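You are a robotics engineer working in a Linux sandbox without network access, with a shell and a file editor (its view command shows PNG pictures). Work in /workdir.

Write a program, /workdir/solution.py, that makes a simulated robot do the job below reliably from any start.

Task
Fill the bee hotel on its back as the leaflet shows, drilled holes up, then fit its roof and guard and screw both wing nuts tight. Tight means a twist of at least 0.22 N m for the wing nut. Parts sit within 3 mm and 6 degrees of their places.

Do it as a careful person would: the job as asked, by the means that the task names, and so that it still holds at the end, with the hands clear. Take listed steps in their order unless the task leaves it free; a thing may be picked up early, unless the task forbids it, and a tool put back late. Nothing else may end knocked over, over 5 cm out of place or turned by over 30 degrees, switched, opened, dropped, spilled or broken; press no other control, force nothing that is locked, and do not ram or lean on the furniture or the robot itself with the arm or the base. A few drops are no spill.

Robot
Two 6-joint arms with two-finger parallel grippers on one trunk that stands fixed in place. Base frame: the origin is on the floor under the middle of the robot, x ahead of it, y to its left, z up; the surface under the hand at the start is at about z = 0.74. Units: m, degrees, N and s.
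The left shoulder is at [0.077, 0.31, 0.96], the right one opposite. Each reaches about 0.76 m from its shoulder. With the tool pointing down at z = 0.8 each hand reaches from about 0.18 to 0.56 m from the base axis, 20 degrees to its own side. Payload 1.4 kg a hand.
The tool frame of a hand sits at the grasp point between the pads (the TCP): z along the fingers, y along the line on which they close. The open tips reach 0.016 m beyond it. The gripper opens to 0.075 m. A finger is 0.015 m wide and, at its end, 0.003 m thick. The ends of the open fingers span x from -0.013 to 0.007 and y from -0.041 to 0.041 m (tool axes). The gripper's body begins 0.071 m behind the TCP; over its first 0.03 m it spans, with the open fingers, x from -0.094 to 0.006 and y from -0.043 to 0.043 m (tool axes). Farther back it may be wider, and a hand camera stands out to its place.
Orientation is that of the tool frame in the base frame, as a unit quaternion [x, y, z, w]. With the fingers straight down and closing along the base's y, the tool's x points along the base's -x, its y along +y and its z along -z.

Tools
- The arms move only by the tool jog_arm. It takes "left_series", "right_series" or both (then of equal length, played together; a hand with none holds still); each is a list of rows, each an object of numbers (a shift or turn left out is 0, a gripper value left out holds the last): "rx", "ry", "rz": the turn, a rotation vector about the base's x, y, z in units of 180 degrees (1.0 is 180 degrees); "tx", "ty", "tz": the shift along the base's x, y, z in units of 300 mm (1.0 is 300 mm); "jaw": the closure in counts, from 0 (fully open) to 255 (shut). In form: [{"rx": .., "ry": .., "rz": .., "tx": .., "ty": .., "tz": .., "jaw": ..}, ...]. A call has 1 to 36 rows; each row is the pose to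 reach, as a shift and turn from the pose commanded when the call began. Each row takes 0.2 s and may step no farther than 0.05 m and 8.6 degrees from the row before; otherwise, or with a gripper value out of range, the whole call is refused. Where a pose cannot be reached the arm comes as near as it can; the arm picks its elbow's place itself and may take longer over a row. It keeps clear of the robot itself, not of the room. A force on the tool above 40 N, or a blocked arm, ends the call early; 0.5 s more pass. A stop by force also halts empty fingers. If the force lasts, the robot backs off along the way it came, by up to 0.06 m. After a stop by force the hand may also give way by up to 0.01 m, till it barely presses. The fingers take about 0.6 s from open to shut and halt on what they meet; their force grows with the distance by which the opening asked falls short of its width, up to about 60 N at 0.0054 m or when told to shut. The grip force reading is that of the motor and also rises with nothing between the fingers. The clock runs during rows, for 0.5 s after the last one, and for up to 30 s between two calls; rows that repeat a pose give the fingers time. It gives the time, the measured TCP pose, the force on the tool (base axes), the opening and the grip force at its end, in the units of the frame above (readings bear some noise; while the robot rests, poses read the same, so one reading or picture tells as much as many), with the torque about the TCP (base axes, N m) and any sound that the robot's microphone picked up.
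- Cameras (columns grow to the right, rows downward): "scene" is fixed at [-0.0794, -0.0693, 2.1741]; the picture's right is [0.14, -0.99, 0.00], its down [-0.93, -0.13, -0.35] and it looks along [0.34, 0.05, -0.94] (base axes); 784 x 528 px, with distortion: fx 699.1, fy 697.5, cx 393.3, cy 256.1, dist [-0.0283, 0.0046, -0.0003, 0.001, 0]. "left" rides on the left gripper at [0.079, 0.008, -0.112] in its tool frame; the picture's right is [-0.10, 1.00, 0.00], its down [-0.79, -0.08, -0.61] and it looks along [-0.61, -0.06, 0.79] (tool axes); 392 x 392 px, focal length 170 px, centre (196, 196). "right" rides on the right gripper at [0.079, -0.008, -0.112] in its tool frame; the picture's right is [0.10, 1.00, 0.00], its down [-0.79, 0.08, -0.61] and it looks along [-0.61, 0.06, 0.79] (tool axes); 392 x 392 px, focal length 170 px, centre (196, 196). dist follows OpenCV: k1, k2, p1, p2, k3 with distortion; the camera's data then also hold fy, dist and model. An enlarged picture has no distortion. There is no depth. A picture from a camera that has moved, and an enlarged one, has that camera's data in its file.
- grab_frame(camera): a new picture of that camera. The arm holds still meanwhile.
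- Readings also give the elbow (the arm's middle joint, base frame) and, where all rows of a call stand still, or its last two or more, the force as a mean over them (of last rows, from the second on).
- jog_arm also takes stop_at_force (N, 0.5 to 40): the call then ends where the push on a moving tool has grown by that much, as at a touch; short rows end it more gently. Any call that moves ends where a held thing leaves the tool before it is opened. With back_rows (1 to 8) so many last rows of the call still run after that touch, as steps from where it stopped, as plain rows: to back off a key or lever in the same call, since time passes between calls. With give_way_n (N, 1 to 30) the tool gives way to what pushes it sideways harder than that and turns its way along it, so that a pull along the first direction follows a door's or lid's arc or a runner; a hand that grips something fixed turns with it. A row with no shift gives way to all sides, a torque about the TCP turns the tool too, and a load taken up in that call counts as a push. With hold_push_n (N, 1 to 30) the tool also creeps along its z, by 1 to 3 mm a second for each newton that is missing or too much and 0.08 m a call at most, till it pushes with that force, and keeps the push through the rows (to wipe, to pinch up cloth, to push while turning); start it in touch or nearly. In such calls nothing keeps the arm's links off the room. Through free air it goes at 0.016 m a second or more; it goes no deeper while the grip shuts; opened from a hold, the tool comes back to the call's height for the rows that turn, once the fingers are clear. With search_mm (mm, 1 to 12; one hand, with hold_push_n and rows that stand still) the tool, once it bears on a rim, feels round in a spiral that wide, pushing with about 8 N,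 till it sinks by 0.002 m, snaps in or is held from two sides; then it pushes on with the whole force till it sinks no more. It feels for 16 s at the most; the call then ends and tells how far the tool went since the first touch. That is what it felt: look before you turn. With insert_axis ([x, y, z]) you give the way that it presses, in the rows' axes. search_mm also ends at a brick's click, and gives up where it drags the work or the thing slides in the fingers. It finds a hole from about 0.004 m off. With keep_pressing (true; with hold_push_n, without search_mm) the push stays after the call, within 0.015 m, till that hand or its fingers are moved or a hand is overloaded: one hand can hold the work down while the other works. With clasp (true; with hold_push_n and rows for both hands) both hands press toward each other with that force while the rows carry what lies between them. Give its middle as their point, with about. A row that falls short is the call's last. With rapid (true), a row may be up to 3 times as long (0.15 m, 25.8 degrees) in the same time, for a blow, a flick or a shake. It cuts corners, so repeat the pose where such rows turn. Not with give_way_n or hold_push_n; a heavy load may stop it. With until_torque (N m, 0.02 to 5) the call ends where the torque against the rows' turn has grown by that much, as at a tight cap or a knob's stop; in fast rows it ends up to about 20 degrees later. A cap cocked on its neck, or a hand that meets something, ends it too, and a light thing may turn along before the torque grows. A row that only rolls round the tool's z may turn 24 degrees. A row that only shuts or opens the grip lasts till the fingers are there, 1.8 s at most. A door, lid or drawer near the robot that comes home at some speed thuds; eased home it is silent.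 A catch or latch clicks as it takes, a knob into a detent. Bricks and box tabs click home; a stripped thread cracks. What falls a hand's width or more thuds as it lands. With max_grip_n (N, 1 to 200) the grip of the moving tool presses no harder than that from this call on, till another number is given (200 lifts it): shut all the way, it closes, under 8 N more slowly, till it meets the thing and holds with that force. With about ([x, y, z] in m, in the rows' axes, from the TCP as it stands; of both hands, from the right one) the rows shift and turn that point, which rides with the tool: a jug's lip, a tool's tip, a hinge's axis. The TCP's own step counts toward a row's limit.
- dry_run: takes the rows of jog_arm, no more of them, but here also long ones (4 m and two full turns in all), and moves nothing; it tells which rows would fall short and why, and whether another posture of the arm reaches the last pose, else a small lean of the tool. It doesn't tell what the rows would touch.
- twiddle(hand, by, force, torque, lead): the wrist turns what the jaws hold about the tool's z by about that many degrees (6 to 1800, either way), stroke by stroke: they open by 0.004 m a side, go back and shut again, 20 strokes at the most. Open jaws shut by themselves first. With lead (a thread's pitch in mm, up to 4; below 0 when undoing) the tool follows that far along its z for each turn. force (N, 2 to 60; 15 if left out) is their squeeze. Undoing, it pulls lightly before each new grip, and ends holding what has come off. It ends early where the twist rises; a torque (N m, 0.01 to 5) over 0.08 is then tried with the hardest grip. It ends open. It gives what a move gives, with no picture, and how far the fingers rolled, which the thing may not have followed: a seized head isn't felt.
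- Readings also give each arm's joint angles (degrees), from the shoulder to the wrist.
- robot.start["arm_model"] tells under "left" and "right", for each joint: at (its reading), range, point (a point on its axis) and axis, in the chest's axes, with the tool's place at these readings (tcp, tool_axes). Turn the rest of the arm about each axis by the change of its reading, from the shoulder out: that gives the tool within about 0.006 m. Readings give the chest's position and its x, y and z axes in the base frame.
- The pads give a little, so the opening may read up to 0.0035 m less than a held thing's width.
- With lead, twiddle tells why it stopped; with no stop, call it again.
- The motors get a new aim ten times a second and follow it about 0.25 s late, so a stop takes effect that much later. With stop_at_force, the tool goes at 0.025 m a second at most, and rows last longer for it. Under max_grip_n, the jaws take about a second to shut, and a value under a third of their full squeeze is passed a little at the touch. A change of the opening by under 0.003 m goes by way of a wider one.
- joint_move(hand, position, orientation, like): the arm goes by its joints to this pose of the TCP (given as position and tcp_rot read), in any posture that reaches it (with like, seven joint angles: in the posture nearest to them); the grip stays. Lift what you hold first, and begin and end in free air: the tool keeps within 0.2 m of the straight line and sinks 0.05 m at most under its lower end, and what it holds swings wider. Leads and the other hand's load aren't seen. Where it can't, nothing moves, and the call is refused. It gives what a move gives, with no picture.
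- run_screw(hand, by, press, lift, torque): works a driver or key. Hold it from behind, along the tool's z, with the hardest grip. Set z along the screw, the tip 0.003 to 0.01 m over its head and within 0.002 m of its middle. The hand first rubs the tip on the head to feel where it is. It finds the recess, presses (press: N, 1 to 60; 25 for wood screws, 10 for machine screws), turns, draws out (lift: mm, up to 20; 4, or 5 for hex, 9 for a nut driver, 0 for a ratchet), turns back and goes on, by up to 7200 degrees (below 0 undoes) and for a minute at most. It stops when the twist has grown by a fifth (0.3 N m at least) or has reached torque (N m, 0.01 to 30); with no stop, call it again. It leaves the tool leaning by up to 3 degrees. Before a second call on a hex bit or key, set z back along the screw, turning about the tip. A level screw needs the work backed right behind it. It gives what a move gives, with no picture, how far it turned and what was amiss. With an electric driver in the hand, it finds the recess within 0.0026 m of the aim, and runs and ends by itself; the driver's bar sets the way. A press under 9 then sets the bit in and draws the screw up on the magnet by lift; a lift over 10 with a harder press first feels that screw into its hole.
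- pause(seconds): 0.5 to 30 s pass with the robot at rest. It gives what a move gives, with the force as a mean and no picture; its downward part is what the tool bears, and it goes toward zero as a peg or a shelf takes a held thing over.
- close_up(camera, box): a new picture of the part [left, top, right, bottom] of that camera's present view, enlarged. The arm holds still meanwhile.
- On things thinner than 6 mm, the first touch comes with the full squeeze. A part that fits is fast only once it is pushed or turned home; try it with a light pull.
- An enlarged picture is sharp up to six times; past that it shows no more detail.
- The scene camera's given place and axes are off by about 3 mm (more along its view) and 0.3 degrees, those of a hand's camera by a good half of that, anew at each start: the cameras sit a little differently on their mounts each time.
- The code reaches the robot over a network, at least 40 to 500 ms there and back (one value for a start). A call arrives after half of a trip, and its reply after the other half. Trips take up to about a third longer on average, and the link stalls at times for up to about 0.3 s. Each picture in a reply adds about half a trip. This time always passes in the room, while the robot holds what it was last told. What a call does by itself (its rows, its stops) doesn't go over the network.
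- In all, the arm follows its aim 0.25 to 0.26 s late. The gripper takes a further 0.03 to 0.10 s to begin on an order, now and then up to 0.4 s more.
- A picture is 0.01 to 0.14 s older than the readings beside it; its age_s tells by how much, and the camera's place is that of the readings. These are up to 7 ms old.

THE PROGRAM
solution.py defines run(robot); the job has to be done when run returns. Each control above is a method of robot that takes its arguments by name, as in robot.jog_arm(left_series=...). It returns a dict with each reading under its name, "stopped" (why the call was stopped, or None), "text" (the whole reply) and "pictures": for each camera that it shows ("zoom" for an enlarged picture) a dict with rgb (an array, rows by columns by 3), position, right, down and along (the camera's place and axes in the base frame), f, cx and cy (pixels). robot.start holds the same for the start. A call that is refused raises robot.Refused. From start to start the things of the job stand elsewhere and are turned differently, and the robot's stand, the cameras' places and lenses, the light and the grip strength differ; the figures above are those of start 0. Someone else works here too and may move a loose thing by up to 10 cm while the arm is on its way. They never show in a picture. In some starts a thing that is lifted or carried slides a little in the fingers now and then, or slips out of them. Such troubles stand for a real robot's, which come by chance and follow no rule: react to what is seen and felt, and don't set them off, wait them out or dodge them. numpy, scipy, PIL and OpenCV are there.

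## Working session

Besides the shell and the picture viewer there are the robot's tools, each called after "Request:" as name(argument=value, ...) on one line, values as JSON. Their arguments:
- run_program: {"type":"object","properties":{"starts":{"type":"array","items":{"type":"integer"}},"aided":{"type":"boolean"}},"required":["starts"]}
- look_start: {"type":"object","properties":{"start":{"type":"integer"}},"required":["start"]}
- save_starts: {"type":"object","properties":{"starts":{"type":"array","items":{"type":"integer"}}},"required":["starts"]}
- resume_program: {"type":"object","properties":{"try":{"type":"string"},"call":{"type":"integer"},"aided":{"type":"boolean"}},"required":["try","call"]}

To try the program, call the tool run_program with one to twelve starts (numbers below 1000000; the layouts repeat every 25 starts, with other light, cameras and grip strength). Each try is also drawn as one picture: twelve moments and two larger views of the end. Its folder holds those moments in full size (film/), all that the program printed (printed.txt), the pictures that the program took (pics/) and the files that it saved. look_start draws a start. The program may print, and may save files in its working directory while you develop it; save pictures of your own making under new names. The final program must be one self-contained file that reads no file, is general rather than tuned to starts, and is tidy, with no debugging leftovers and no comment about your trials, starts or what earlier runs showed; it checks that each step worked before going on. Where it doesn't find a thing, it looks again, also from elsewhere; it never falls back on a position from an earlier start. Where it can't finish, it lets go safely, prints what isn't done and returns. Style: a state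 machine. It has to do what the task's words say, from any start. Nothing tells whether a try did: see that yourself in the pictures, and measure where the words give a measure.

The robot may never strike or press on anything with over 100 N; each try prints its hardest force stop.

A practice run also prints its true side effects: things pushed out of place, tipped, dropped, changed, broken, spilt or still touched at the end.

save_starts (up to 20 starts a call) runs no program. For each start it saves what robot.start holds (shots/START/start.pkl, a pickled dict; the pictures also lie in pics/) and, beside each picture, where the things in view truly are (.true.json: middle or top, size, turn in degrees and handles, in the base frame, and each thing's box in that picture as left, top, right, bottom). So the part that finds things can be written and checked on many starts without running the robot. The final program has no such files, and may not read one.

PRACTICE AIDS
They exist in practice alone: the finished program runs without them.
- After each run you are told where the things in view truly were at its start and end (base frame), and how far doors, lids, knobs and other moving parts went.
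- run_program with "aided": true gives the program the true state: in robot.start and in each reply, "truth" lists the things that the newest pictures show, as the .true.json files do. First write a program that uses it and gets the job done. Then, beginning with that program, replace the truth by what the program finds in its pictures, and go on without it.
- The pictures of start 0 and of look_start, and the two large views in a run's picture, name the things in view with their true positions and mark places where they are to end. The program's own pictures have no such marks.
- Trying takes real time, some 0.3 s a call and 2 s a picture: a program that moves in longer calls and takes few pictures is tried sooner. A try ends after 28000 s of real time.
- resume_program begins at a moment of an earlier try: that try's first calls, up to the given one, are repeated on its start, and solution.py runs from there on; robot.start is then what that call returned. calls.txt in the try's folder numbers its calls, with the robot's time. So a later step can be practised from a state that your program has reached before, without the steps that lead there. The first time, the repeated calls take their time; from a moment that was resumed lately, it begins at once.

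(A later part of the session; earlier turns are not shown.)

```bash
cd /workdir; cat src/geom.py src/kin.py src/shape.py src/things.py
```

```text
import math
import numpy as np
import cv2

X, Y, Z = np.eye(3)


def vec(*a):
    return np.array(a, float)


def unit(v):
    v = np.asarray(v, float)
    return v / max(np.linalg.norm(v), 1e-12)


def norm(v):
    return float(np.linalg.norm(v))


def cross(a, b):
    return np.array([a[1] * b[2] - a[2] * b[1], a[2] * b[0] - a[0] * b[2], a[0] * b[1] - a[1] * b[0]])


def wrap(angle, period=360.0):
    return (angle + period / 2) % period - period / 2


def rot(v):
    """Rotation matrix of a rotation vector in radians."""
    return cv2.Rodrigues(np.array(v, float))[0]


def turn(axis, degrees):
    return rot(unit(axis) * math.radians(degrees))


def rotvec(R):
    s = vec(R[2, 1] - R[1, 2], R[0, 2] - R[2, 0], R[1, 0] - R[0, 1]) / 2
    n, c = norm(s), (np.trace(R) - 1) / 2
    if c < -0.99:
        return cv2.Rodrigues(np.ascontiguousarray(R))[0].ravel()
    return s * (math.atan2(n, c) / n) if n > 1e-12 else s


def angle_between(a, b):
    return math.degrees(math.atan2(norm(cross(a, b)), float(np.dot(a, b))))


def heading(v):
    return math.degrees(math.atan2(v[1], v[0]))


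def pose(R=None, p=None):
    T = np.eye(4)
    if R is not None:
        T[:3, :3] = R
    if p is not None:
        T[:3, 3] = p
    return T


def inv(T):
    return pose(T[:3, :3].T, -T[:3, :3].T @ T[:3, 3])


def apply(T, points):
    return np.asarray(points, float) @ T[:3, :3].T + T[:3, 3]


def shifted(T, d):
    return pose(T[:3, :3], T[:3, 3] + d)


def turned(T, R, about):
    return pose(R @ T[:3, :3], about + R @ (T[:3, 3] - about))


def nudged(T, d):
    """T shifted by d[:3] and turned about its own origin by d[3:], both in the outer frame."""
    return pose(rot(d[3:]) @ T[:3, :3], T[:3, 3] + d[:3])


def difference(A, B):
    """The nudge that takes B to A."""
    return np.concatenate([A[:3, 3] - B[:3, 3], rotvec(A[:3, :3] @ B[:3, :3].T)])


def between(A, B, s):
    return nudged(A, difference(B, A) * s)


def orthonormal(M):
    U, _, Vt = np.linalg.svd(M)
    return U @ Vt


def quat_matrix(q):
    x, y, z, w = unit(q)
    return np.array([[1 - 2 * (y * y + z * z), 2 * (x * y - z * w), 2 * (x * z + y * w)],
                     [2 * (x * y + z * w), 1 - 2 * (x * x + z * z), 2 * (y * z - x * w)],
                     [2 * (x * z - y * w), 2 * (y * z + x * w), 1 - 2 * (x * x + y * y)]])


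def matrix_quat(R):
    v = rotvec(R)
    a = norm(v)
    return np.append(unit(v) * math.sin(a / 2), math.cos(a / 2))


DOWN = np.diag([-1.0, 1.0, -1.0])


def tool_axes(azimuth, lean, roll=0.0):
    """Fingers lean by `lean` from straight down toward `azimuth`; `roll` turns the hand about them."""
    return turn(Z, azimuth) @ turn(Y, -lean) @ turn(Z, roll) @ DOWN
from geom import *

ARM_BASE = {"left": vec(0.06, 0.3, 0.96), "right": vec(0.06, -0.3, 0.96)}
MIRROR = {"left": -1.0, "right": 1.0}
JOINT_LOW = vec(-148, -88, 2, -88, 2, -118)
JOINT_HIGH = vec(173, 118, 175, 88, 178, 118)
JOINT_HOME = vec(0, 0, 90, 90, 90, 0)
JOINT_POINTS = np.array([[0, 0, 0], [0.02, 0, 0], [0.02, 0, 0.264], [0.265, 0, 0.324], [0.265, 0, 0.25],
                         [0.265, 0, 0.2147]])
TCP_HOME = vec(0.221, 0, 0.0837)
UPPER_ARM, FOREARM, FOREARM_BEND = 0.264, math.hypot(0.245, 0.06), math.degrees(math.atan2(0.06, 0.245))


def chain(side, q):
    """Tool pose, joint points and joint axes at the joint angles q (degrees)."""
    m = MIRROR[side]
    axes = np.array([[0, 0, m], [0, 1, 0], [0, 1, 0], [0, 1, 0], [-m, 0, 0], [0, 0, -m]], float)
    R, t = np.eye(3), ARM_BASE[side].copy()
    P, A = np.zeros((6, 3)), np.zeros((6, 3))
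    for j in range(6):
        P[j], A[j] = R @ JOINT_POINTS[j] + t, R @ axes[j]
        R = R @ rot(axes[j] * math.radians(q[j] - JOINT_HOME[j]))
        t = P[j] - R @ JOINT_POINTS[j]
    return pose(R @ DOWN, R @ TCP_HOME + t), P, A


def forward(side, q):
    return chain(side, q)[0]


def jacobian(side, q):
    """Tool shift (m) and turn (rad) per radian of each joint."""
    T, P, A = chain(side, q)
    return np.vstack([np.cross(A, T[:3, 3] - P).T, A.T])


def inverse(side, T):
    """Joint angles for a tool pose with the elbow up, or None when it is too far."""
    m = MIRROR[side]
    x, z = T[:3, 0], T[:3, 2]
    w = T[:3, 3] - 0.044 * x - 0.1663 * z - ARM_BASE[side]
    a = math.atan2(w[1], w[0])
    ca, sa = math.cos(a), math.sin(a)
    z_out, z_side = z[0] * ca + z[1] * sa, z[1] * ca - z[0] * sa
    lean = math.atan2(z_out, -z[2])
    r = math.hypot(w[0], w[1]) - 0.074 * math.sin(lean) - 0.02
    h = w[2] + 0.074 * math.cos(lean)
    c = (r * r + h * h - UPPER_ARM ** 2 - FOREARM ** 2) / (2 * UPPER_ARM * FOREARM)
    if abs(c) >= 1:
        return None
    bend = math.acos(c)
    q2 = math.degrees(math.atan2(r, h) - math.atan2(FOREARM * math.sin(bend), UPPER_ARM + FOREARM * c))
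    q3 = math.degrees(bend) + FOREARM_BEND
    ahead = vec(ca * math.cos(lean), sa * math.cos(lean), math.sin(lean))
    q6 = math.degrees(math.atan2(float(cross(-ahead, x) @ z), float(-ahead @ x)))
    return vec(m * math.degrees(a), q2, q3, 270 - math.degrees(lean) - 90 - q2 - q3,
               90 - m * math.degrees(math.asin(np.clip(z_side, -1, 1))), m * q6)


def joint_margin(q):
    """Degrees left to the nearest joint limit or to the stretched elbow."""
    if q is None:
        return -90.0
    return float(min(np.min(q - JOINT_LOW), np.min(JOINT_HIGH - q), (q[2] - FOREARM_BEND - 8) / 2))
from geom import *
from scipy.spatial import ConvexHull


class Shape:
    """The model of a thing: convex solids that hide and collide, and the edges that show in a picture."""

    def __init__(self, spacing=0.004):
        self.spacing = spacing
        self.hulls, self.barrels, self.starts = [], [], []
        self.planes = np.zeros((0, 4))
        self.points, self.tangents = np.zeros((0, 3)), np.zeros((0, 3))
        self.middle, self.radius = np.zeros(3), 0.0

    def _steps(self, length, least=2):
        n = max(least, int(length / self.spacing + 0.37))
        return (np.arange(n) + 0.5) / n

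    def _add(self, points, tangents):
        self.points = np.vstack([self.points, points])
        self.tangents = np.vstack([self.tangents, np.broadcast_to(tangents, np.shape(points))])

    def line(self, a, b):
        a, b = np.array(a, float), np.array(b, float)
        self._add(a + np.outer(self._steps(norm(b - a)), b - a), unit(b - a))

    def path(self, corners, z):
        for a, b in zip(corners, corners[1:]):
            self.line((*a, z), (*b, z))

    def ring(self, x, y, z, radius):
        a = self._steps(2 * math.pi * radius, 10) * 2 * math.pi
        c, s = np.cos(a), np.sin(a)
        self._add(np.stack([x + radius * c, y + radius * s, np.full_like(a, z)], 1), np.stack([-s, c, 0 * a], 1))

    def plate(self, outline, half):
        """The edges of a flat piece whose outline is given in x and z."""
        for (xa, za), (xb, zb) in zip(outline, outline[1:] + outline[:1]):
            self.line((xa, -half, za), (xa, half, za))
            for y in (-half, half):
                self.line((xa, y, za), (xb, y, zb))

    def solid(self, corners):
        self.hulls.append(np.array(corners, float))
        planes = ConvexHull(self.hulls[-1]).equations
        self.starts.append(len(self.planes))
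        self.planes = np.vstack([self.planes, planes[np.unique(np.round(planes, 5), axis=0, return_index=True)[1]]])
        self.corners = np.vstack(self.hulls)
        self.middle = (self.corners.min(0) + self.corners.max(0)) / 2
        self.radius = float(np.linalg.norm(self.corners - self.middle, axis=1).max())

    def prism(self, outline, z0, z1, edges=True):
        self.solid([(x, y, z) for x, y in outline for z in (z0, z1)])
        if edges:
            for z in (z0, z1):
                self.path(list(outline) + [outline[0]], z)
            for x, y in outline:
                self.line((x, y, z0), (x, y, z1))

    def box(self, x0, x1, y0, y1, z0, z1, edges=True):
        self.prism([(x0, y0), (x1, y0), (x1, y1), (x0, y1)], z0, z1, edges)

    def cylinder(self, x, y, radius, z0, z1):
        sides = 16 if radius > 0.0085 else 8
        self.prism([(x + radius * math.cos(a), y + radius * math.sin(a))
                    for a in np.arange(sides) * 2 * math.pi / sides], z0, z1, False)
        self.barrels.append((x, y, radius, z0 + (z1 - z0) * self._steps(z1 - z0)))

    def edges(self, eye):
        """Edge points and their directions as seen from the eye, in the thing's own frame."""
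        points, tangents = [self.points], [self.tangents]
        for x, y, radius, heights in self.barrels:
            toward = math.atan2(eye[1] - y, eye[0] - x)
            half = math.acos(min(1.0, radius / max(math.hypot(eye[0] - x, eye[1] - y), 1e-9)))
            for a in (toward - half, toward + half):
                points.append(np.stack([np.full_like(heights, x + radius * math.cos(a)),
                                        np.full_like(heights, y + radius * math.sin(a)), heights], 1))
                tangents.append(np.tile(Z, (len(heights), 1)))
        return np.vstack(points), np.vstack(tangents)

    def distance(self, points):
        """Lower bound of each point's distance to the thing, below zero inside it."""
        return np.maximum.reduceat(self.planes[:, :3] @ points.T + self.planes[:, 3:], self.starts).min(0)

    def entry(self, eye, points, grow=0.0):
        """Where each line of sight first enters the thing: 0 at the eye, 1 at the point, inf if never."""
        at_eye = (self.planes[:, :3] @ eye + self.planes[:, 3] - grow)[:, None].astype(np.float32)
        slope = (self.planes[:, :3] @ (points - eye).T).astype(np.float32)
        slope[slope == 0] = 1e-12
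        t = -at_eye / slope
        enter = np.maximum.reduceat(np.where(slope < 0, t, 0), self.starts)
        leave = np.minimum.reduceat(np.where(slope > 0, t, np.inf), self.starts)
        return np.where(enter < leave, enter, np.inf).min(0)


class Body:
    """A shape at a pose."""

    def __init__(self, shape, T):
        self.shape, self.T = shape, T

    @property
    def middle(self):
        return apply(self.T, self.shape.middle)

    @property
    def corners(self):
        return apply(self.T, self.shape.corners)

    def local(self, points):
        return (points - self.T[:3, 3]) @ self.T[:3, :3]

    def distance(self, points):
        return self.shape.distance(self.local(points))

    def hides(self, eye, points, grow):
        return self.shape.entry(self.local(eye), self.local(points), grow) < 1
from shape import *
import functools

TABLE, TRAY = 0.74, 0.748
LENGTH = 0.058
RIM, FLOOR, PEG_TOP, STUD_TOP, STUD_X = 0.072, 0.012, 0.038, 0.094, 0.0786
CANE_PEGS = [(-0.0365 + i * 0.0212, -0.031 + j * 0.0135) for j in (1, -1) for i in (1, 0, -1)]
TUBE_PEGS = [(0.0365 + i * 0.016, 0.031 + j * 0.01325) for j in (1, -1) for i in (1, -1)]
LUG_TOP, LEDGE = 0.0587, 0.0055
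GUARD_PLATE = 0.007


def case_shape():
    s = Shape(0.005)
    outer, inner, groove, half = (0.085, 0.074), (0.0691, 0.0583), (0.0741, 0.0632), 0.0046
    s.box(-outer[0], outer[0], -outer[1], outer[1], 0, FLOOR, False)
    for a in (-1, 1):
        s.box(a * groove[0], a * outer[0], -outer[1], outer[1], 0, RIM, False)
        s.box(-outer[0], outer[0], a * groove[1], a * outer[1], 0, RIM, False)
        for b in (-1, 1):
            s.box(a * inner[0], a * outer[0], b * half, b * outer[1], 0, RIM, False)
            s.box(a * half, a * outer[0], b * inner[1], b * outer[1], 0, RIM, False)
            s.path([(a * x, b * y) for x, y in ((groove[0], 0), (groove[0], half), (inner[0], half), inner,
                                                (half, inner[1]), (half, groove[1]), (0, groove[1]))], RIM)
            s.line((a * outer[0], b * outer[1], 0), (a * outer[0], b * outer[1], RIM))
            s.line((a * inner[0], b * half, FLOOR), (a * inner[0], b * half, RIM))
            s.line((a * half, b * inner[1], FLOOR), (a * half, b * inner[1], RIM))
        s.cylinder(a * STUD_X, 0, 0.0029, RIM, STUD_TOP)
        s.prism([(a * 0.017, 0.074), (a * 0.027, 0.074), (a * 0.028, 0.083), (a * 0.0117, 0.083)], 0, LUG_TOP, False)
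    for pegs, radius in ((CANE_PEGS, 0.0047), (TUBE_PEGS, 0.0082)):
        for x, y in pegs:
            s.cylinder(x, y, radius, FLOOR, PEG_TOP - 0.0008)
            s.ring(x, y, PEG_TOP, radius - 0.0009)
    s.box(0.0353, 0.0377, -inner[1], -0.005, FLOOR, 0.032, False)
    for z in (0, RIM):
        s.path([(a * outer[0], b * outer[1]) for a, b in ((1, 1), (-1, 1), (-1, -1), (1, -1), (1, 1))], z)
    return s


def divider_shape(half, notch_up):
    s, t, n = Shape(), 0.0039, 0.0047
    edge, root, back = (LENGTH, LENGTH - 0.0292, 0) if notch_up else (0, 0.0292, LENGTH)
    outline = [(-half, back), (half, back), (half, edge), (n, edge), (n, root), (-n, root), (-n, edge), (-half, edge)]
    s.plate(outline, t)
    s.box(-half, half, -t, t, root, back, False)
    for a in (-1, 1):
        s.box(a * n, a * half, -t, t, 0, LENGTH, False)
    return s


def pipe_shape(radius, bore):
    s = Shape(0.003)
    s.cylinder(0, 0, radius, 0, LENGTH)
    for z, inward in ((0, 0.0005), (LENGTH, -0.0005)):
        s.ring(0, 0, z + inward, radius - 0.0002)
        s.ring(0, 0, z, bore)
    return s


def block_shape():
    s = Shape()
    s.box(-0.0144, 0.0144, -0.0254, 0.0254, 0, LENGTH)
    return s


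def log_shape():
    s = Shape()
    s.cylinder(0, 0, 0.025, 0, LENGTH)
    for z in (0.0003, LENGTH - 0.0003):
        s.ring(0, 0, z, 0.0248)
    return s


ROOF_FOOT, ROOF_APEX, ROOF_BOARD, ROOF_TOP = 0.0868, 0.0461, 0.0092, 0.0865


def roof_shape():
    s = Shape(0.005)
    s.prism([(-ROOF_FOOT, 0), (ROOF_FOOT, 0), (0, ROOF_APEX)], 0, 0.06)
    s.prism([(-0.0103, 0), (-0.0157, -0.009), (0.0157, -0.009), (0.0103, 0)], 0, 0.06)
    out = unit([ROOF_APEX, ROOF_FOOT])
    end = vec(0.0983, ROOF_APEX * (1 - 0.0983 / ROOF_FOOT))
    for a in (-1, 1):
        s.prism([(0, ROOF_APEX), end * (a, 1), (end + out * ROOF_BOARD) * (a, 1),
                 (0, ROOF_APEX + ROOF_BOARD / out[1])], 0, ROOF_TOP)
    return s


def guard_shape():
    s = Shape(0.005)
    outer, inner, bar = (0.0868, 0.0719), (0.0712, 0.0602), 0.009
    for z in (0, GUARD_PLATE):
        s.path([(a * outer[0], b * outer[1]) for a, b in ((1, 1), (-1, 1), (-1, -1), (1, -1), (1, 1))], z)
        for b in (-1, 1):
            s.path([(a * inner[0], b * y) for a, y in ((1, bar), (-1, bar), (-1, inner[1]), (1, inner[1]), (1, bar))], z)
    for a in (-1, 1):
        s.box(a * inner[0], a * outer[0], -outer[1], outer[1], 0, GUARD_PLATE, False)
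        s.box(-outer[0], outer[0], a * inner[1], a * outer[1], 0, GUARD_PLATE, False)
        s.ring(a * STUD_X, 0, GUARD_PLATE, 0.0035)
    s.box(-outer[0], outer[0], -bar, bar, 0, GUARD_PLATE, False)
    s.box(-0.0287, 0.0287, -0.0056, 0.0056, GUARD_PLATE, 0.0223)
    return s


def nut_shape():
    s = Shape(0.002)
    s.cylinder(0, 0, 0.0072, 0, 0.0115)
    for z in (0, 0.0115):
        s.ring(0, 0, z, 0.0071)
        s.ring(0, 0, z, 0.0036)
    for a in (-1, 1):
        wing = [(a * x, z) for x, z in ((0.0072, 0.0028), (0.0119, 0.0043), (0.0177, 0.0127), (0.0162, 0.0203),
                                        (0.0114, 0.0203), (0.0072, 0.0115))]
        s.plate(wing, 0.0016)
        s.solid([(x, y, z) for x, z in wing for y in (-0.0016, 0.0016)])
    return s


def tray_shape():
    s = Shape(0.006)
    s.box(-0.16, 0.16, -0.15, 0.15, 0, TRAY - TABLE)
    for x, radius, row in ((-0.119, 0.004, np.arange(-0.121, 0.12, 0.048)), (-0.053, 0.007, np.arange(-0.063, 0.12, 0.058))):
        for y in row:
            s.cylinder(x, y, radius, 0.008, 0.018)
            s.ring(x, y, 0.018, radius)
    for x in (0.08, 0.135):
        for y in (0.01, 0.09):
            s.box(x - 0.011, x + 0.011, y - 0.009, y + 0.009, 0.008, 0.018, False)
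    return s


def board_shape():
    s = Shape(0.006)
    s.box(-0.16, 0.16, -0.15, 0.15, 0, TRAY - TABLE)
    for y in (-0.047, 0.113):
        s.box(-0.103, -0.001, y - 0.005, y + 0.005, 0.008, 0.017)
    for x in (-0.103, -0.025):
        s.cylinder(x, -0.113, 0.002, 0.008, 0.018)
    return s


def leaflet_shape():
    s = Shape(0.008)
    s.solid([(x, y, z) for x, z in ((0, 0), (0.149, 0.26), (0.17, 0)) for y in (-0.21, 0.21)])
    s.line((0, -0.21, 0.003), (0, 0.21, 0.003))
    for y in (-0.21, 0.21):
        s.line((0, y, 0.003), (0.149, y, 0.26))
    return s


FINGER = ((0.016, -0.005, 0.0045, 0.0022), (-0.015, -0.029, 0.007, 0.0068), (-0.06, -0.08, 0.009, 0.024))


@functools.lru_cache(None)
def hand_shape(gap_mm):
    """The fingers, each a thin tip on a thick root, and the gripper's body, in the tool frame."""
    s = Shape()
    for side in (-1, 1):
        for pair in zip(FINGER, FINGER[1:]):
            s.solid([(x, side * (gap_mm / 2000 + y), z) for z, x0, x1, thick in pair for x in (x0, x1) for y in (0, thick)])
    s.box(-0.094, 0.009, -0.06, 0.06, -0.2, -0.061, False)
    return s


UPRIGHT, LYING, ON_EDGE = np.eye(3), turn(Y, 90), turn(X, 90)


class Kind:
    """A sort of thing. Each posture is a way in which it rests, with the turns about the vertical that look different."""

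    def __init__(self, name, shape, count, postures, tint=None):
        self.name, self.shape, self.count, self.postures, self.tint = name, shape, count, postures, tint

    def resting(self, R, x, y, support):
        """Its pose when it rests, turned by R, with its middle over (x, y)."""
        middle = R @ self.shape.middle
        return pose(R, vec(x - middle[0], y - middle[1], support - (self.shape.corners @ R[2]).min()))


HALF_TURN = range(0, 180, 12)
ROUND = [(UPRIGHT, [0]), (LYING, HALF_TURN)]
CASE = Kind("case", case_shape(), 1, [(UPRIGHT, range(0, 360, 6))], (0.1, -0.02))
TRAY_KIND = Kind("tray", tray_shape(), 1, [(UPRIGHT, np.arange(-9, 9.1, 1.5))])
BOARD = Kind("parts board", board_shape(), 1, [(UPRIGHT, np.arange(-15, 15.1, 1.5))])
LEAFLET = Kind("leaflet", leaflet_shape(), 1, [(UPRIGHT, np.arange(-25, 25.1, 1))], (-0.1, -0.1))
LONG_DIVIDER = Kind("long divider", divider_shape(0.0735, True), 1, [(UPRIGHT, range(0, 180, 3))])
SHORT_DIVIDER = Kind("short divider", divider_shape(0.0625, False), 1, [(UPRIGHT, range(0, 180, 3))])
CANE = Kind("bamboo cane", pipe_shape(0.009, 0.0054), 6, ROUND, (0.01, 0.2))
TUBE = Kind("nesting tube", pipe_shape(0.012, 0.0089), 4, ROUND, (0.08, 0.07))
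BLOCK = Kind("drilled block", block_shape(), 2, [(UPRIGHT, HALF_TURN), (LYING, HALF_TURN), (ON_EDGE, HALF_TURN)])
LOG = Kind("birch log", log_shape(), 1, ROUND)
ROOF = Kind("roof", roof_shape(), 1, [(UPRIGHT, range(0, 360, 4))], (-0.3, 0.0))
GUARD = Kind("guard", guard_shape(), 1, [(UPRIGHT, range(0, 180, 4))], (-0.3, 0.0))
NUT = Kind("wing nut", nut_shape(), 2, [(UPRIGHT, HALF_TURN), (turn(X, 107), range(0, 360, 15))], (0.03, 0.25))
```

```bash
cd /workdir; cat src/cam.py src/fit.py src/plan.py src/find.py
```

```text
from things import *


class View:
    """A hand camera's picture. T has the columns right, down, along and the eye; `hand` hides part of it."""

    def __init__(self, data, T, hand, wood=None):
        self.rgb = np.asarray(data["rgb"])
        self.T = T
        self.f = float(data["f"])
        self.centre = vec(data["cx"], data["cy"]) - 0.5
        self.size = vec(self.rgb.shape[1], self.rgb.shape[0])
        self.hand = hand
        self.wood = self.table_colour() if wood is None else wood

    @property
    def eye(self):
        return self.T[:3, 3]

    def tone(self):
        """The picture on a scale where the table top is a neutral grey, whatever the light and the camera."""
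        return cv2.GaussianBlur(np.sqrt(self.rgb * (0.5 / self.wood).astype(np.float32) + np.float32(0.02)), (0, 0), 0.7)

    def table_colour(self):
        x, y = np.meshgrid(np.arange(0.3, 0.65, 0.005), np.arange(-0.4, 0.4, 0.005))
        points = np.stack([x.ravel(), y.ravel(), np.full(x.size, TABLE)], 1)
        u, v = self.project(points[self.shows(points)]).astype(int).T
        return np.median(self.rgb[v, u], axis=0) + 1.0

    def clear(self):
        """1 where the hand leaves the picture free."""
        u, v = np.meshgrid(*((np.arange(64) + 0.5) * n / 64 - 0.5 for n in self.size))
        far = self.eye + 0.3 * self.rays(np.stack([u.ravel(), v.ravel()], 1))
        free = ~self.hand.hides(self.eye, far, 0.003).reshape(64, 64)
        return cv2.resize(free.astype(np.float32), tuple(self.size.astype(int)))

    def depth(self, points):
        return (points - self.eye) @ self.T[:3, 2]

    def project(self, points):
        local = (points - self.eye) @ self.T[:3, :3]
        return self.f * local[..., :2] / np.maximum(local[..., 2:], 1e-4) + self.centre

    def rays(self, uv):
        flat = (np.asarray(uv, float) - self.centre) / self.f
        return flat @ self.T[:3, :2].T + self.T[:3, 2]

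    def on_level(self, uv, z):
        d = self.rays(uv)
        return self.eye + d * ((z - self.eye[2]) / d[..., 2])[..., None]

    def across(self, points, tangents):
        """Pixels of edge points, the edges' normals there, and pixels along these per metre of a point's shift."""
        uv = self.project(points)
        along = self.project(points + 1e-4 * tangents) - uv
        normals = np.stack([-along[:, 1], along[:, 0]], 1) / (np.linalg.norm(along, axis=1)[:, None] + 1e-12)
        local = np.column_stack([self.f * normals, -(normals * (uv - self.centre)).sum(1)])
        return uv, normals, local @ self.T[:3, :3].T / self.depth(points)[:, None]

    def shows(self, points, others=()):
        """Which points lie in the picture, hidden neither by the hand nor by the other bodies."""
        uv = self.project(points)
        shown = (self.depth(points) > 0.02) & (uv > 3).all(1) & (uv < self.size - 4).all(1)
        if shown.any():
            shown &= ~self.hand.hides(self.eye, points, 0.0015)
            sight = unit(points.mean(0) - self.eye)
            for body in others:
                aside = norm(cross(body.middle - self.eye, sight))
                if aside < body.shape.radius + np.ptp(points, axis=0).max():
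                    shown &= ~body.hides(self.eye, points, 0.0003)
        return shown


def camera_pose(data):
    return pose(orthonormal(np.array([data["right"], data["down"], data["along"]], float).T), data["position"])
from cam import *
from things import *


def spread(across, up, tilt, spin, axes=np.eye(3)):
    """How well a pose is known beforehand (metres and degrees, along the given axes), as an information matrix."""
    sigma = np.concatenate([np.broadcast_to(across, 2), [up], np.radians([*np.broadcast_to(tilt, 2), spin])])
    frame = np.kron(np.eye(2), axes)
    return frame @ np.diag(sigma ** -2.0) @ frame.T


class Fit(Body):
    """A shape laid on its edges in pictures: `quality` is the share of them that were met, `seen` the share in view."""

    def __init__(self, shape, T, quality=0.0, seen=0.0, information=None):
        super().__init__(shape, T)
        self.quality, self.seen, self.information = quality, seen, information


def visible_edges(view, body, others):
    """The body's edge points and directions that the picture can show, and their share of all that face the eye."""
    eye = body.local(view.eye)
    points, tangents = body.shape.edges(eye)
    facing = body.shape.entry(eye, points, -0.0003) >= 1
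    sight = (points - eye) / np.linalg.norm(points - eye, axis=1)[:, None]
    facing &= np.abs((sight * tangents).sum(1)) < 0.97
    points, tangents = points[facing], tangents[facing]
    world = apply(body.T, points)
    shown = view.shows(world, others)
    return points[shown], tangents[shown], float(shown.mean())


def edge_peaks(view, uv, normals, reach):
    """Along each normal: the offsets of the sharp edges within reach, and how much each one counts."""
    steps = np.arange(-reach - 3, reach + 3.01, 0.5, dtype=np.float32)
    along = np.stack([normals[:, 1], -normals[:, 0]], 1)
    grid = (uv[:, None] + normals[:, None] * steps[None, :, None]).astype(np.float32)
    slopes = []
    for k in (-1.3, 1.3):
        line = cv2.remap(view.tone, grid + (k * along[:, None]).astype(np.float32), None, cv2.INTER_LINEAR,
                         borderMode=cv2.BORDER_REPLICATE)
        slopes.append(line[:, 2:] - line[:, :-2])
    slope = np.sqrt(np.maximum((slopes[0] * slopes[1]).sum(2), 0))
    before, here, after = slope[:, 3:-5], slope[:, 4:-4], slope[:, 5:-3]
    sharp = np.maximum(here - 0.6 * np.minimum(slope[:, :-8], slope[:, 8:]), 0) * ((here >= after) & (here > before))
    offsets = steps[5:-5] + 0.25 * np.clip((before - after) / np.minimum(before - 2 * here + after, -1e-9), -1, 1)
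    best = np.argsort(-sharp, axis=1)[:, :4]
    sharp = np.take_along_axis(sharp, best, 1)
    return np.take_along_axis(offsets, best, 1), sharp ** 2 / (sharp ** 2 + 0.014 ** 2) * (1 + np.minimum(sharp, 0.1) * 3)


def fit_edges(views, shape, guess, prior, reach, others=(), start=None, slack=0.0):
    """Move the shape from its guessed pose, by up to about `reach` metres, onto the edges in the pictures.

    `slack` is the distance by which the pictures may disagree."""
    T = guess if start is None else start
    for stage in (1.0, 0.5, 0.0):
        rows, offsets, weights, widths, seen = [], [], [], [], 0.0
        for view in views:
            points, tangents, share = visible_edges(view, Body(shape, T), others)
            seen = max(seen, share)
            if len(points) < 4:
                continue
            world = apply(T, points)
            uv, normals, pull = view.across(world, tangents @ T[:3, :3].T)
            scale = np.median(np.linalg.norm(pull, axis=1))
            finest = math.hypot(0.75, slack * scale)
            pixels = float(np.clip(stage * reach * scale, 3 * finest, 24))
            found = edge_peaks(view, uv, normals, round(pixels))
            rows.append(np.hstack([pull, np.cross(world - T[:3, 3], pull)]))
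            offsets.append(found[0])
            weights.append(found[1])
            widths.append(np.tile([pixels, finest], (len(uv), 1)))
        if not rows:
            return Fit(shape, T)
        rows, offsets, weights, widths = (np.concatenate(a) for a in (rows, offsets, weights, widths))
        step, back = np.zeros(6), difference(guess, T)
        for narrow in (0.6, 0.45, 0.3, 0.22, 0.15):
            sigma = np.maximum(widths[:, 0] * narrow, widths[:, 1])
            votes = weights * np.exp(-0.5 * ((offsets - (rows @ step)[:, None]) / sigma[:, None]) ** 2)
            total = votes.sum(1)
            trust = total / (total + 0.25) / sigma ** 2
            information = rows.T @ (rows * trust[:, None])
            target = (votes * offsets).sum(1) / (total + 1e-9)
            step = np.linalg.solve(information + prior, rows.T @ (trust * target) + prior @ back)
        T = nudged(T, step)
    return Fit(shape, T, float(np.minimum(votes.max(1), 1).mean()), seen, information)
from fit import *


def tint_share(tone, tint):
    r, g, b = np.moveaxis(np.log(tone + 0.01), -1, 0)
    along, across = (r - g) * tint[0] + (g - b) * tint[1], (r - g) * tint[1] - (g - b) * tint[0]
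    return np.clip((1.4 * along - 0.7 * np.abs(across)) / np.dot(tint, tint) - 0.1, 0, 1)


class Plan:
    """Pictures laid on one level and averaged, as if seen from straight above; rows run along x, columns along y."""

    def __init__(self, views, z, low, high, cell):
        self.z, self.low, self.cell = z, np.array(low, float), cell
        self.x, self.y = np.meshgrid(*(np.arange(a, b, cell) for a, b in zip(low, high)), indexing="ij")
        self.weight = np.full(self.x.shape, 1e-6, np.float32)
        self.colour, self.edges = (np.zeros((*self.x.shape, 3), np.float32) for _ in range(2))
        for view in views:
            self.add(view)
        self.colour /= self.weight[..., None]
        self.edges /= self.weight[..., None] + 0.02

    def add(self, view):
        rough = np.stack([self.x[::8, ::8], self.y[::8, ::8], np.full_like(self.x[::8, ::8], self.z)], -1)
        uv = view.project(rough)
        near = np.linalg.norm(rough - view.eye, axis=2) < 2.2 * (view.eye[2] - self.z)
        rows, columns = np.nonzero(near & (uv > 0).all(2) & (uv < view.size).all(2))
        if not len(rows):
            return
        part = tuple(slice(max(8 * k.min() - 8, 0), 8 * k.max() + 8) for k in (rows, columns))
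        sight = (np.stack([self.x[part], self.y[part], np.full_like(self.x[part], self.z)], -1) - view.eye).astype(np.float32)
        local = cv2.transform(sight, view.T[:3, :3].T)
        depth = np.maximum(local[..., 2], 0.03)
        uv = (view.f * local[..., :2] / depth[..., None] + view.centre).astype(np.float32)
        steep = -sight[..., 2] / np.sqrt(cv2.transform(sight * sight, np.ones((1, 3))))
        weight = cv2.erode(cv2.remap(view.clear, uv, None, cv2.INTER_LINEAR), np.ones((3, 3)))
        weight *= steep ** 3 / (0.5 + (depth / (view.f * self.cell)) ** 2)
        tone = cv2.remap(view.tone, uv, None, cv2.INTER_LINEAR, borderMode=cv2.BORDER_REPLICATE)
        dx, dy = (cv2.Sobel(tone, cv2.CV_32F, *order, scale=0.25) for order in ((0, 1), (1, 0)))
        xx, yy, xy = (cv2.transform(a * b, np.ones((1, 3))) for a, b in ((dx, dx), (dy, dy), (dx, dy)))
        self.weight[part] += weight
        self.colour[part] += weight[..., None] * tone
        self.edges[part] += cv2.merge([xx - yy, 2 * xy, xx + yy]) * (weight / (xx + yy + 0.12 ** 2))[..., None]

    def place(self, index):
        return vec(*(self.low + np.array(index) * self.cell), self.z)

    def blank(self, score, body):
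        """Rule out the cells under a body."""
        cells = ((body.corners[:, :2] - self.low) / self.cell)[:, ::-1].astype(np.int32)
        cv2.fillConvexPoly(score, cv2.convexHull(cells), -1.0)

    def tinted(self, tint):
        """From 0 to 1: how far each cell's colour has gone from the table's toward this redness and yellowness."""
        return tint_share(self.colour, tint) * (self.weight > 0.02)

    def mean_over(self, layer, offsets, weights=None):
        """For each cell, the mean of a layer over the cells at these offsets from it."""
        half = int(np.abs(offsets).max() / self.cell) + 2
        kernel = np.zeros((2 * half + 1,) * 2, np.float32)
        at = offsets[:, :2] / self.cell + half
        low = np.floor(at).astype(int)
        for step in ((0, 0), (0, 1), (1, 0), (1, 1)):
            share = np.abs(1 - np.array(step) - (at - low)).prod(1)
            np.add.at(kernel, tuple((low + step).T), share * (1 if weights is None else weights) / len(at))
        return cv2.filter2D(np.ascontiguousarray(layer, np.float32), -1, kernel, borderType=cv2.BORDER_CONSTANT)

    def outline_score(self, points, tangents):
        """For each cell, how well the edges run along an outline laid there."""
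        c, s = tangents[:, 0], tangents[:, 1]
        return (self.mean_over(self.edges[..., 0], points, s * s - c * c)
                + self.mean_over(self.edges[..., 1], points, -2 * c * s))


def peaks(score, apart, count):
    """The highest local maxima of a map, at least `apart` cells from each other."""
    score, found = score.copy(), []
    for _ in range(count):
        i, j = np.unravel_index(np.argmax(score), score.shape)
        found.append((float(score[i, j]), (i, j)))
        cv2.circle(score, (int(j), int(i)), int(apart), -9.0, -1)
    return found
from plan import *

FIELD = (vec(0.19, -0.68), vec(0.84, 0.68))
LEVEL_STEP = TRAY - TABLE


class Thing(Body):
    """One of the things on the table, where it was last seen."""

    def __init__(self, kind, T, quality=1.0):
        super().__init__(kind.shape, T)
        self.kind, self.quality = kind, quality


def outline(kind, R):
    """The edges that show from above in this posture, from the middle, and their height over the support."""
    T = kind.resting(R, 0, 0, 0)
    eye = apply(inv(T), 50 * Z)
    points, tangents = kind.shape.edges(eye)
    keep = (kind.shape.entry(eye, points, -0.0003) >= 1) & (np.abs(tangents @ R[2]) < 0.5)
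    points, tangents = apply(T, points[keep]), tangents[keep] @ R.T
    level = np.percentile(points[:, 2], 60)
    keep = np.abs(points[:, 2] - level) < 0.0095
    return points[keep], tangents[keep], level


def best_views(views, body, others, count):
    """The sharpest pictures of a body, each from a place of its own."""
    probes = apply(body.T, body.shape.points[::max(1, len(body.shape.points) // 20)])
    ranked = []
    for view in views:
        sight = body.middle - view.eye
        uv = view.project(probes)
        if ((uv > 0) & (uv < view.size)).all(1).mean() > 0.3:
            ranked.append((view.shows(probes, others).mean() ** 3 * math.sqrt(view.f) * -sight[2] / norm(sight) ** 3, view))
    chosen = []
    for worth, view in sorted(ranked, key=lambda entry: -entry[0]):
        if worth > 0.25 * max(entry[0] for entry in ranked) and all(norm(view.eye - o.eye) > 0.02 for o in chosen):
            chosen.append(view)
    return chosen[:count]


def overlap(a, b, depth=0.003):
    """Whether two bodies take the same room."""
    if norm(a.middle - b.middle) > a.shape.radius + b.shape.radius:
        return False
    return any(other.distance(np.vstack([apply(one.T, one.shape.points), one.middle])).min() < -depth
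               for one, other in ((a, b), (b, a)))


class Finder:
    """Finds things in a set of pictures: outlines laid on plans suggest places, edge fits confirm them."""

    def __init__(self, views, low=FIELD[0], high=FIELD[1], cell=0.0015):
        self.views, self.low, self.high, self.cell, self.plans = views, low, high, cell, {}

    def plan(self, z):
        step = round((z - TABLE - 0.002) / LEVEL_STEP)
        if step not in self.plans:
            self.plans[step] = Plan(self.views, TABLE + 0.002 + step * LEVEL_STEP, self.low, self.high, self.cell)
        return self.plans[step]

    def suggestions(self, kind, known, count):
        found = []
        for R, yaws in kind.postures:
            points, tangents, level = outline(kind, R)
            for support in (TABLE, TRAY) if kind.shape.radius < 0.15 else (TABLE,):
                plan = self.plan(support + level)
                tint = None if kind.tint is None else plan.tinted(kind.tint)
                best, which = np.full(plan.x.shape, -1, np.float32), np.zeros(plan.x.shape)
                for yaw in yaws:
                    score = plan.outline_score(points @ turn(Z, yaw).T, tangents @ turn(Z, yaw).T)
                    if tint is not None:
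                        score += 0.5 * plan.mean_over(tint, 0.85 * points @ turn(Z, yaw).T)
                    which[score > best] = yaw
                    best = np.maximum(best, score)
                for body in known:
                    plan.blank(best, body)
                for score, at in peaks(best, 0.008 / self.cell, count):
                    found.append((score, kind.resting(turn(Z, which[at]) @ R, *plan.place(at)[:2], support)))
        return sorted(found, key=lambda entry: -entry[0])
```

```bash
cd /workdir; cat src/arm.py src/calib.py solution.py exp/dev.py exp/rec.py
```

```text
from kin import *
from plan import *

FRICTION_BAND, BACKLASH = vec(0.27, 0.4, 0.3, 0.3, 0.25, 0.22), 0.12
ROW_SHIFT, ROW_TURN, ROW_TIME, MOST_ROWS = 0.047, math.radians(8.2), 0.2, 36
FULL_GAP = 0.075


class Setback(Exception):
    """A step did not work."""


class Arm:
    """One arm: its readings, its calibration, its moves and its camera."""

    def __init__(self, robot, side):
        self.robot, self.side = robot, side
        self.offsets, self.shift, self.mount = np.zeros(6), np.zeros(3), np.zeros(6)
        self.q = self.wood = None
        self.read(robot.start)
        self.aim = self.q.copy()
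        self.lens = robot.start["pictures"][side]
        self.camera = inv(forward(side, self.q)) @ camera_pose(self.lens)

    def follow(self, motors):
        """Take over new motor angles; the first link trails its motor by the backlash."""
        first = motors[0] if self.q is None else np.clip(self.q[0], motors[0] - BACKLASH, motors[0] + BACKLASH)
        self.q = vec(first, *motors[1:])

    def read(self, reply):
        side = self.side
        q = np.array(reply[side + "_joint angles"], float)[[0, 1, 3, 4, 5, 6]]
        scale = np.repeat([1 / 0.0002, 1 / 0.001], 3)
        miss = difference(pose(quat_matrix(reply[side + "_tcp_rot"]), reply[side + "_position"]), forward(side, q))
        J = jacobian(side, q) * scale[:, None]
        self.follow(q + np.degrees(np.linalg.solve(J.T @ J + np.eye(6) / 0.0007 ** 2, J.T @ (miss * scale))))
        self.gap = reply[side + "_finger_gap"]
        self.reply = reply

    @property
    def T(self):
        """Where the tool truly is."""
        return self.tool(self.q)

    def tool(self, q):
        return shifted(forward(self.side, q + self.offsets), self.shift)

    def joints(self, T):
        """The joint readings at which the tool is truly at T."""
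        q = inverse(self.side, shifted(T, -self.shift))
        return None if q is None else q - self.offsets

    def look(self, point=None, size=None):
        """A new picture: the whole view, or an enlarged one that spans `size` metres around the point."""
        if point is None:
            return self.view(self.robot.grab_frame(camera=self.side)["pictures"][self.side])
        local = apply(inv(self.T @ nudged(self.camera, self.mount)), point)
        scale, width = self.lens["f"] / max(local[2], 0.02), len(self.lens["rgb"])
        half = np.clip(scale * size / 2, width / 12, width / 2)
        u, v = np.clip(scale * local[:2] + (self.lens["cx"], self.lens["cy"]), half, width - half)
        return self.crop([u - half, v - half, u + half, v + half])

    def crop(self, box):
        return self.view(self.robot.close_up(camera=self.side, box=[float(b) for b in box])["pictures"]["zoom"])

    def view(self, data):
        motors = inverse(self.side, camera_pose(data) @ inv(self.camera))
        if motors is not None:
            self.follow(motors)
        hand = Body(hand_shape(round(self.gap * 1000)), self.T)
        view = View(data, self.T @ nudged(self.camera, self.mount), hand, self.wood)
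        self.wood = view.wood
        return view

    def play(self, path, gap=None, **options):
        """Command these joint angles row by row; False if the robot ended the move early."""
        for first in range(0, len(path), MOST_ROWS):
            part, start = path[first:first + MOST_ROWS], forward(self.side, self.aim)
            steps = [difference(forward(self.side, q), start) / np.repeat([0.3, math.pi], 3) for q in part]
            rows = [dict(zip(("tx", "ty", "tz", "rx", "ry", "rz"), map(float, step))) for step in steps]
            if gap is not None:
                rows = [dict(row, jaw=int(np.clip(round(255 * (1 - gap / FULL_GAP)), 0, 255))) for row in rows]
            self.read(self.robot.jog_arm(**{self.side + "_series": rows}, **options))
            if self.reply["stopped"] or any("out of reach" in key for key in self.reply):
                self.aim = self.q.copy()
                return False
            self.aim = np.array(part[-1])
        return True

    def jump(self, q):
        """Go by the joints; afterwards the commanded pose is known exactly."""
        T = forward(self.side, q)
        self.read(self.robot.joint_move(hand=self.side, position=T[:3, 3].tolist(),
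                                        orientation=matrix_quat(T[:3, :3]).tolist()))
        self.aim = np.array(q)

    def timed(self, corners, speed=1.0):
        """Rows through the given joint angles that start and end gently."""
        fine = [np.array(corners[0], float)]
        for a, b in zip(corners, corners[1:]):
            fine += list(np.linspace(a, b, int(np.abs(b - a).max() / 3) + 2)[1:])
        poses = [forward(self.side, q) for q in fine]
        steps = [difference(b, a) for a, b in zip(poses, poses[1:])]
        cost = np.cumsum([0] + [max(norm(d[:3]) / ROW_SHIFT, norm(d[3:]) / ROW_TURN, 1e-6) for d in steps]) / speed
        count = 1
        while True:
            pace = np.minimum(np.minimum(np.arange(count) + 1, count - np.arange(count)) / 3, 1)
            if pace.sum() >= cost[-1]:
                break
            count += 1
        marks = np.cumsum(pace) / pace.sum() * cost[-1]
        return list(np.stack([np.interp(marks, cost, joint) for joint in np.transpose(fine)], 1))

    def travel(self, corners, speed=1.0, rest=3, **options):
        """Swing through these joint angles and come to rest at the last."""
        before = corners[-2] if len(corners) > 1 else self.q
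        last = corners[-1] + FRICTION_BAND * np.sign(corners[-1] - before)
        path = self.timed([self.aim] + list(corners[:-1]) + [last], speed)
        return self.play(path + [last] * rest, **options)
from arm import *

USUAL_POSTURE = vec(0, 25, 80, 75, 90, 0)
ERROR_SPREAD = vec(0.7, 0.4, 0.4, 2.2, 1.6, 2.0, 0.003, 0.003, 0.002, 0.0013, 0.0013, 0.0013, 0.002, 0.002, 0.002)
CASE_SPREAD = vec(0.05, 0.05, 0.002, 10)
POSE_NOISE = np.repeat([0.0005, math.radians(0.08)], 3)


class Sighting:
    """The case as one picture showed it, kept in the camera's own frame."""

    def __init__(self, arm, view, fit):
        self.arm, self.q, self.seen = arm, arm.q.copy(), inv(view.T) @ fit.T
        covariance = 6 * np.linalg.inv(fit.information + np.eye(6)) + np.diag(POSE_NOISE ** 2)
        self.weight = np.linalg.cholesky(np.linalg.inv(covariance)).T

    @property
    def case(self):
        return self.arm.tool(self.q) @ nudged(self.arm.camera, self.arm.mount) @ self.seen


def calibrate(sightings):
    """Set the arms' errors so that all sightings agree on one level case. Gives its pose and each sighting's misfit."""
    arms = list(dict.fromkeys(s.arm for s in sightings))
    first = sightings[0].case

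    def adopt(x):
        for arm, errors in zip(arms, x[4:].reshape(len(arms), -1) * ERROR_SPREAD):
            arm.offsets, drift, arm.mount = np.split(errors, [6, 9])
            swing = forward(arm.side, USUAL_POSTURE + arm.offsets) - forward(arm.side, USUAL_POSTURE)
            arm.shift = drift - swing[:3, 3]
        own = x[:4] * CASE_SPREAD
        return pose(turn(Z, heading(first[:, 0]) + own[3]), vec(*first[:2, 3], TABLE) + own[:3])

    def misses(x):
        case = adopt(x)
        return np.array([s.weight @ difference(s.case, case) for s in sightings])

    x = np.zeros(4 + len(arms) * len(ERROR_SPREAD))
    for step in range(6):
        r = misses(x)
        trust = np.repeat(1 / (1 + (r * r).mean(1) / (4 if step > 1 else 1e4)), 6)
        J = np.stack([(misses(x + 1e-4 * e) - r).ravel() / 1e-4 for e in np.eye(len(x))], 1)
        x -= np.linalg.solve(J.T @ (J * trust[:, None]) + np.eye(len(x)), J.T @ (trust * r.ravel()) + x)
    return adopt(x), np.sqrt((misses(x) ** 2).mean(1))


def viewpoint(arm, point, distance, lean, side=0.0, roll=0.0):
    """Joint angles from which the camera has the point well in view, leaning further out where reach asks for it."""
    azimuth = heading(point - ARM_BASE[arm.side])
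    for more in range(0, 50, 5):
        R = turn(turn(Z, azimuth) @ X, side) @ tool_axes(azimuth, lean + more, roll)
        q = arm.joints(pose(R, point - R @ (arm.camera[:3, 3] + distance * unit([-0.17, 0, 1]))))
        if joint_margin(q) > 4:
            return q
    return None
import sys; sys.path[:0]=['/workdir/src','/workdir/exp']
from rec import *
from calib import *
from t7 import find_case,S
def cam_at(h,r,az,lean,z,roll=0):
    R=tool_axes(az*-MIRROR[h],lean,roll); a=math.radians(az*-MIRROR[h]); c=ARM_BASE[h]+r*vec(math.cos(a),math.sin(a),0); c[2]=z
    return pose(R,c-R@vec(.079,0,-.113))
VIEWS=[(15,-25,-60,.27),(35,-20,45,.3),(10,0,0,.26),(40,0,0,.32),(35,20,-45,.3),(15,25,60,.27)]
SURVEY=[(.27,-55,-5,1.09),(.32,-35,5,1.08),(.36,-40,25,1.06),(.36,-12,25,1.06),(.36,15,25,1.06),(.32,15,5,1.08),(.26,35,-5,1.09),(.24,-5,-5,1.09)]
def run(robot):
    robot=Rec(robot); A={h:Arm(robot,h) for h in ARM_BASE}; sight=[]; case=None
    park={h:a.joints(cam_at(h,.22,60,0,1.12)) for h,a in A.items()}
    for h,a in A.items(): a.jump(park[h])
    for h,a in A.items():
        a.travel([a.joints(cam_at(h,.32,-35,5,1.08))],rest=5)
        v=a.look(); f=find_case(v)[0][0]; G=f.T
        for k,(lean,side,roll,d) in enumerate(VIEWS):
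            q=viewpoint(a,G[:3,3]+.05*Z,d,lean,side,roll)
            if q is None: continue
            ok=a.travel([q],rest=6); v=a.look(G[:3,3]+.05*Z,.3)
            f=find_case(v)[0][0]; f=fit_edges([v],S,f.T,spread(.02,.02,5,5),.002)
            robot.note('calib',(h,a.q.copy(),a.camera,v.T,f.T,f.quality,f.seen,f.information,ok))
            if f.quality>.6: sight.append(Sighting(a,v,f))
        a.travel([park[h]],rest=0)
    case,res=calibrate(list(A.values()),sight); robot.note('result',(case,res,{h:(a.offsets,a.mount) for h,a in A.items()}))
    for h,a in A.items():
        for s in SURVEY:
            a.travel([a.joints(cam_at(h,*s))],rest=5)
            for box in (None,[0,0,196,196],[98,0,294,196],[196,0,392,196]):
                v=a.look() if box is None else a.crop(box); robot.note('survey',(h,box,v.T,a.T))
        a.travel([park[h]],rest=0)
import sys; sys.path[:0]=['/workdir/src','/workdir/exp']
from ana import *
from fit import *
from cam import View
def rawview(e,corr=np.eye(4),full=None):
    h=e['cam']; return View(e['pic'],corr@camera_pose(e['pic']),Body(hand_shape(round(e['r'][h+'_finger_gap']*1000)),corr@rT(e['r'],h)))
def draw(v,bodies,scale=2,others=(),col=(0,255,255)):
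    im=cv2.resize(v.rgb,None,fx=scale,fy=scale,interpolation=cv2.INTER_CUBIC)
    for b in bodies:
        P,_,_=visible_edges(v,b,[o for o in others if o is not b])
        for u in v.project(apply(b.T,P)): cv2.circle(im,(int((u[0]+.5)*scale*16-8),int((u[1]+.5)*scale*16-8)),14,col,-1,cv2.LINE_AA,4)
    return im
def mm(d): return np.round(d*np.repeat([1000,57.3],3),1)
from rec import calls
def survey(s):
    D,case=pickle.load(open('/workdir/v/survey_%d.pkl'%s,'rb')); V=[]; wood={}
    for h,box,pic,T,tool in (D[4],D[36]): wood[h]=View(pic,T,Body(hand_shape(75),tool)).wood
    for h,box,pic,T,tool in D:
        v=View(pic,T,Body(hand_shape(75),tool),wood[h]); v.side=h; v.box=box; V.append(v)
    return V,case
import sys; sys.path[:0]=['/workdir/src','/workdir/exp']
import pickle, time, glob
class Rec:
    def __init__(s,robot):
        s.robot=robot; s.start=robot.start; s.Refused=robot.Refused; s.f=open('calls.pkl','wb'); s.n=0; s.note('start',robot.start)
    def note(s,tag,data=None):
        pickle.dump(('note',tag,data),s.f); s.f.flush()
    def __getattr__(s,name):
        fn=getattr(s.robot,name)
        def call(**kw):
            r=fn(**kw); s.n+=1; pickle.dump((name,kw,r),s.f); s.f.flush(); return r
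        return call
def calls(n,s=None):
    f=open(glob.glob('/workdir/runs/%03d_start%s/calls.pkl'%(n,'*' if s is None else s))[0],'rb'); out=[]
    while True:
        try: out.append(pickle.load(f))
        except (EOFError,pickle.UnpicklingError): return out
```

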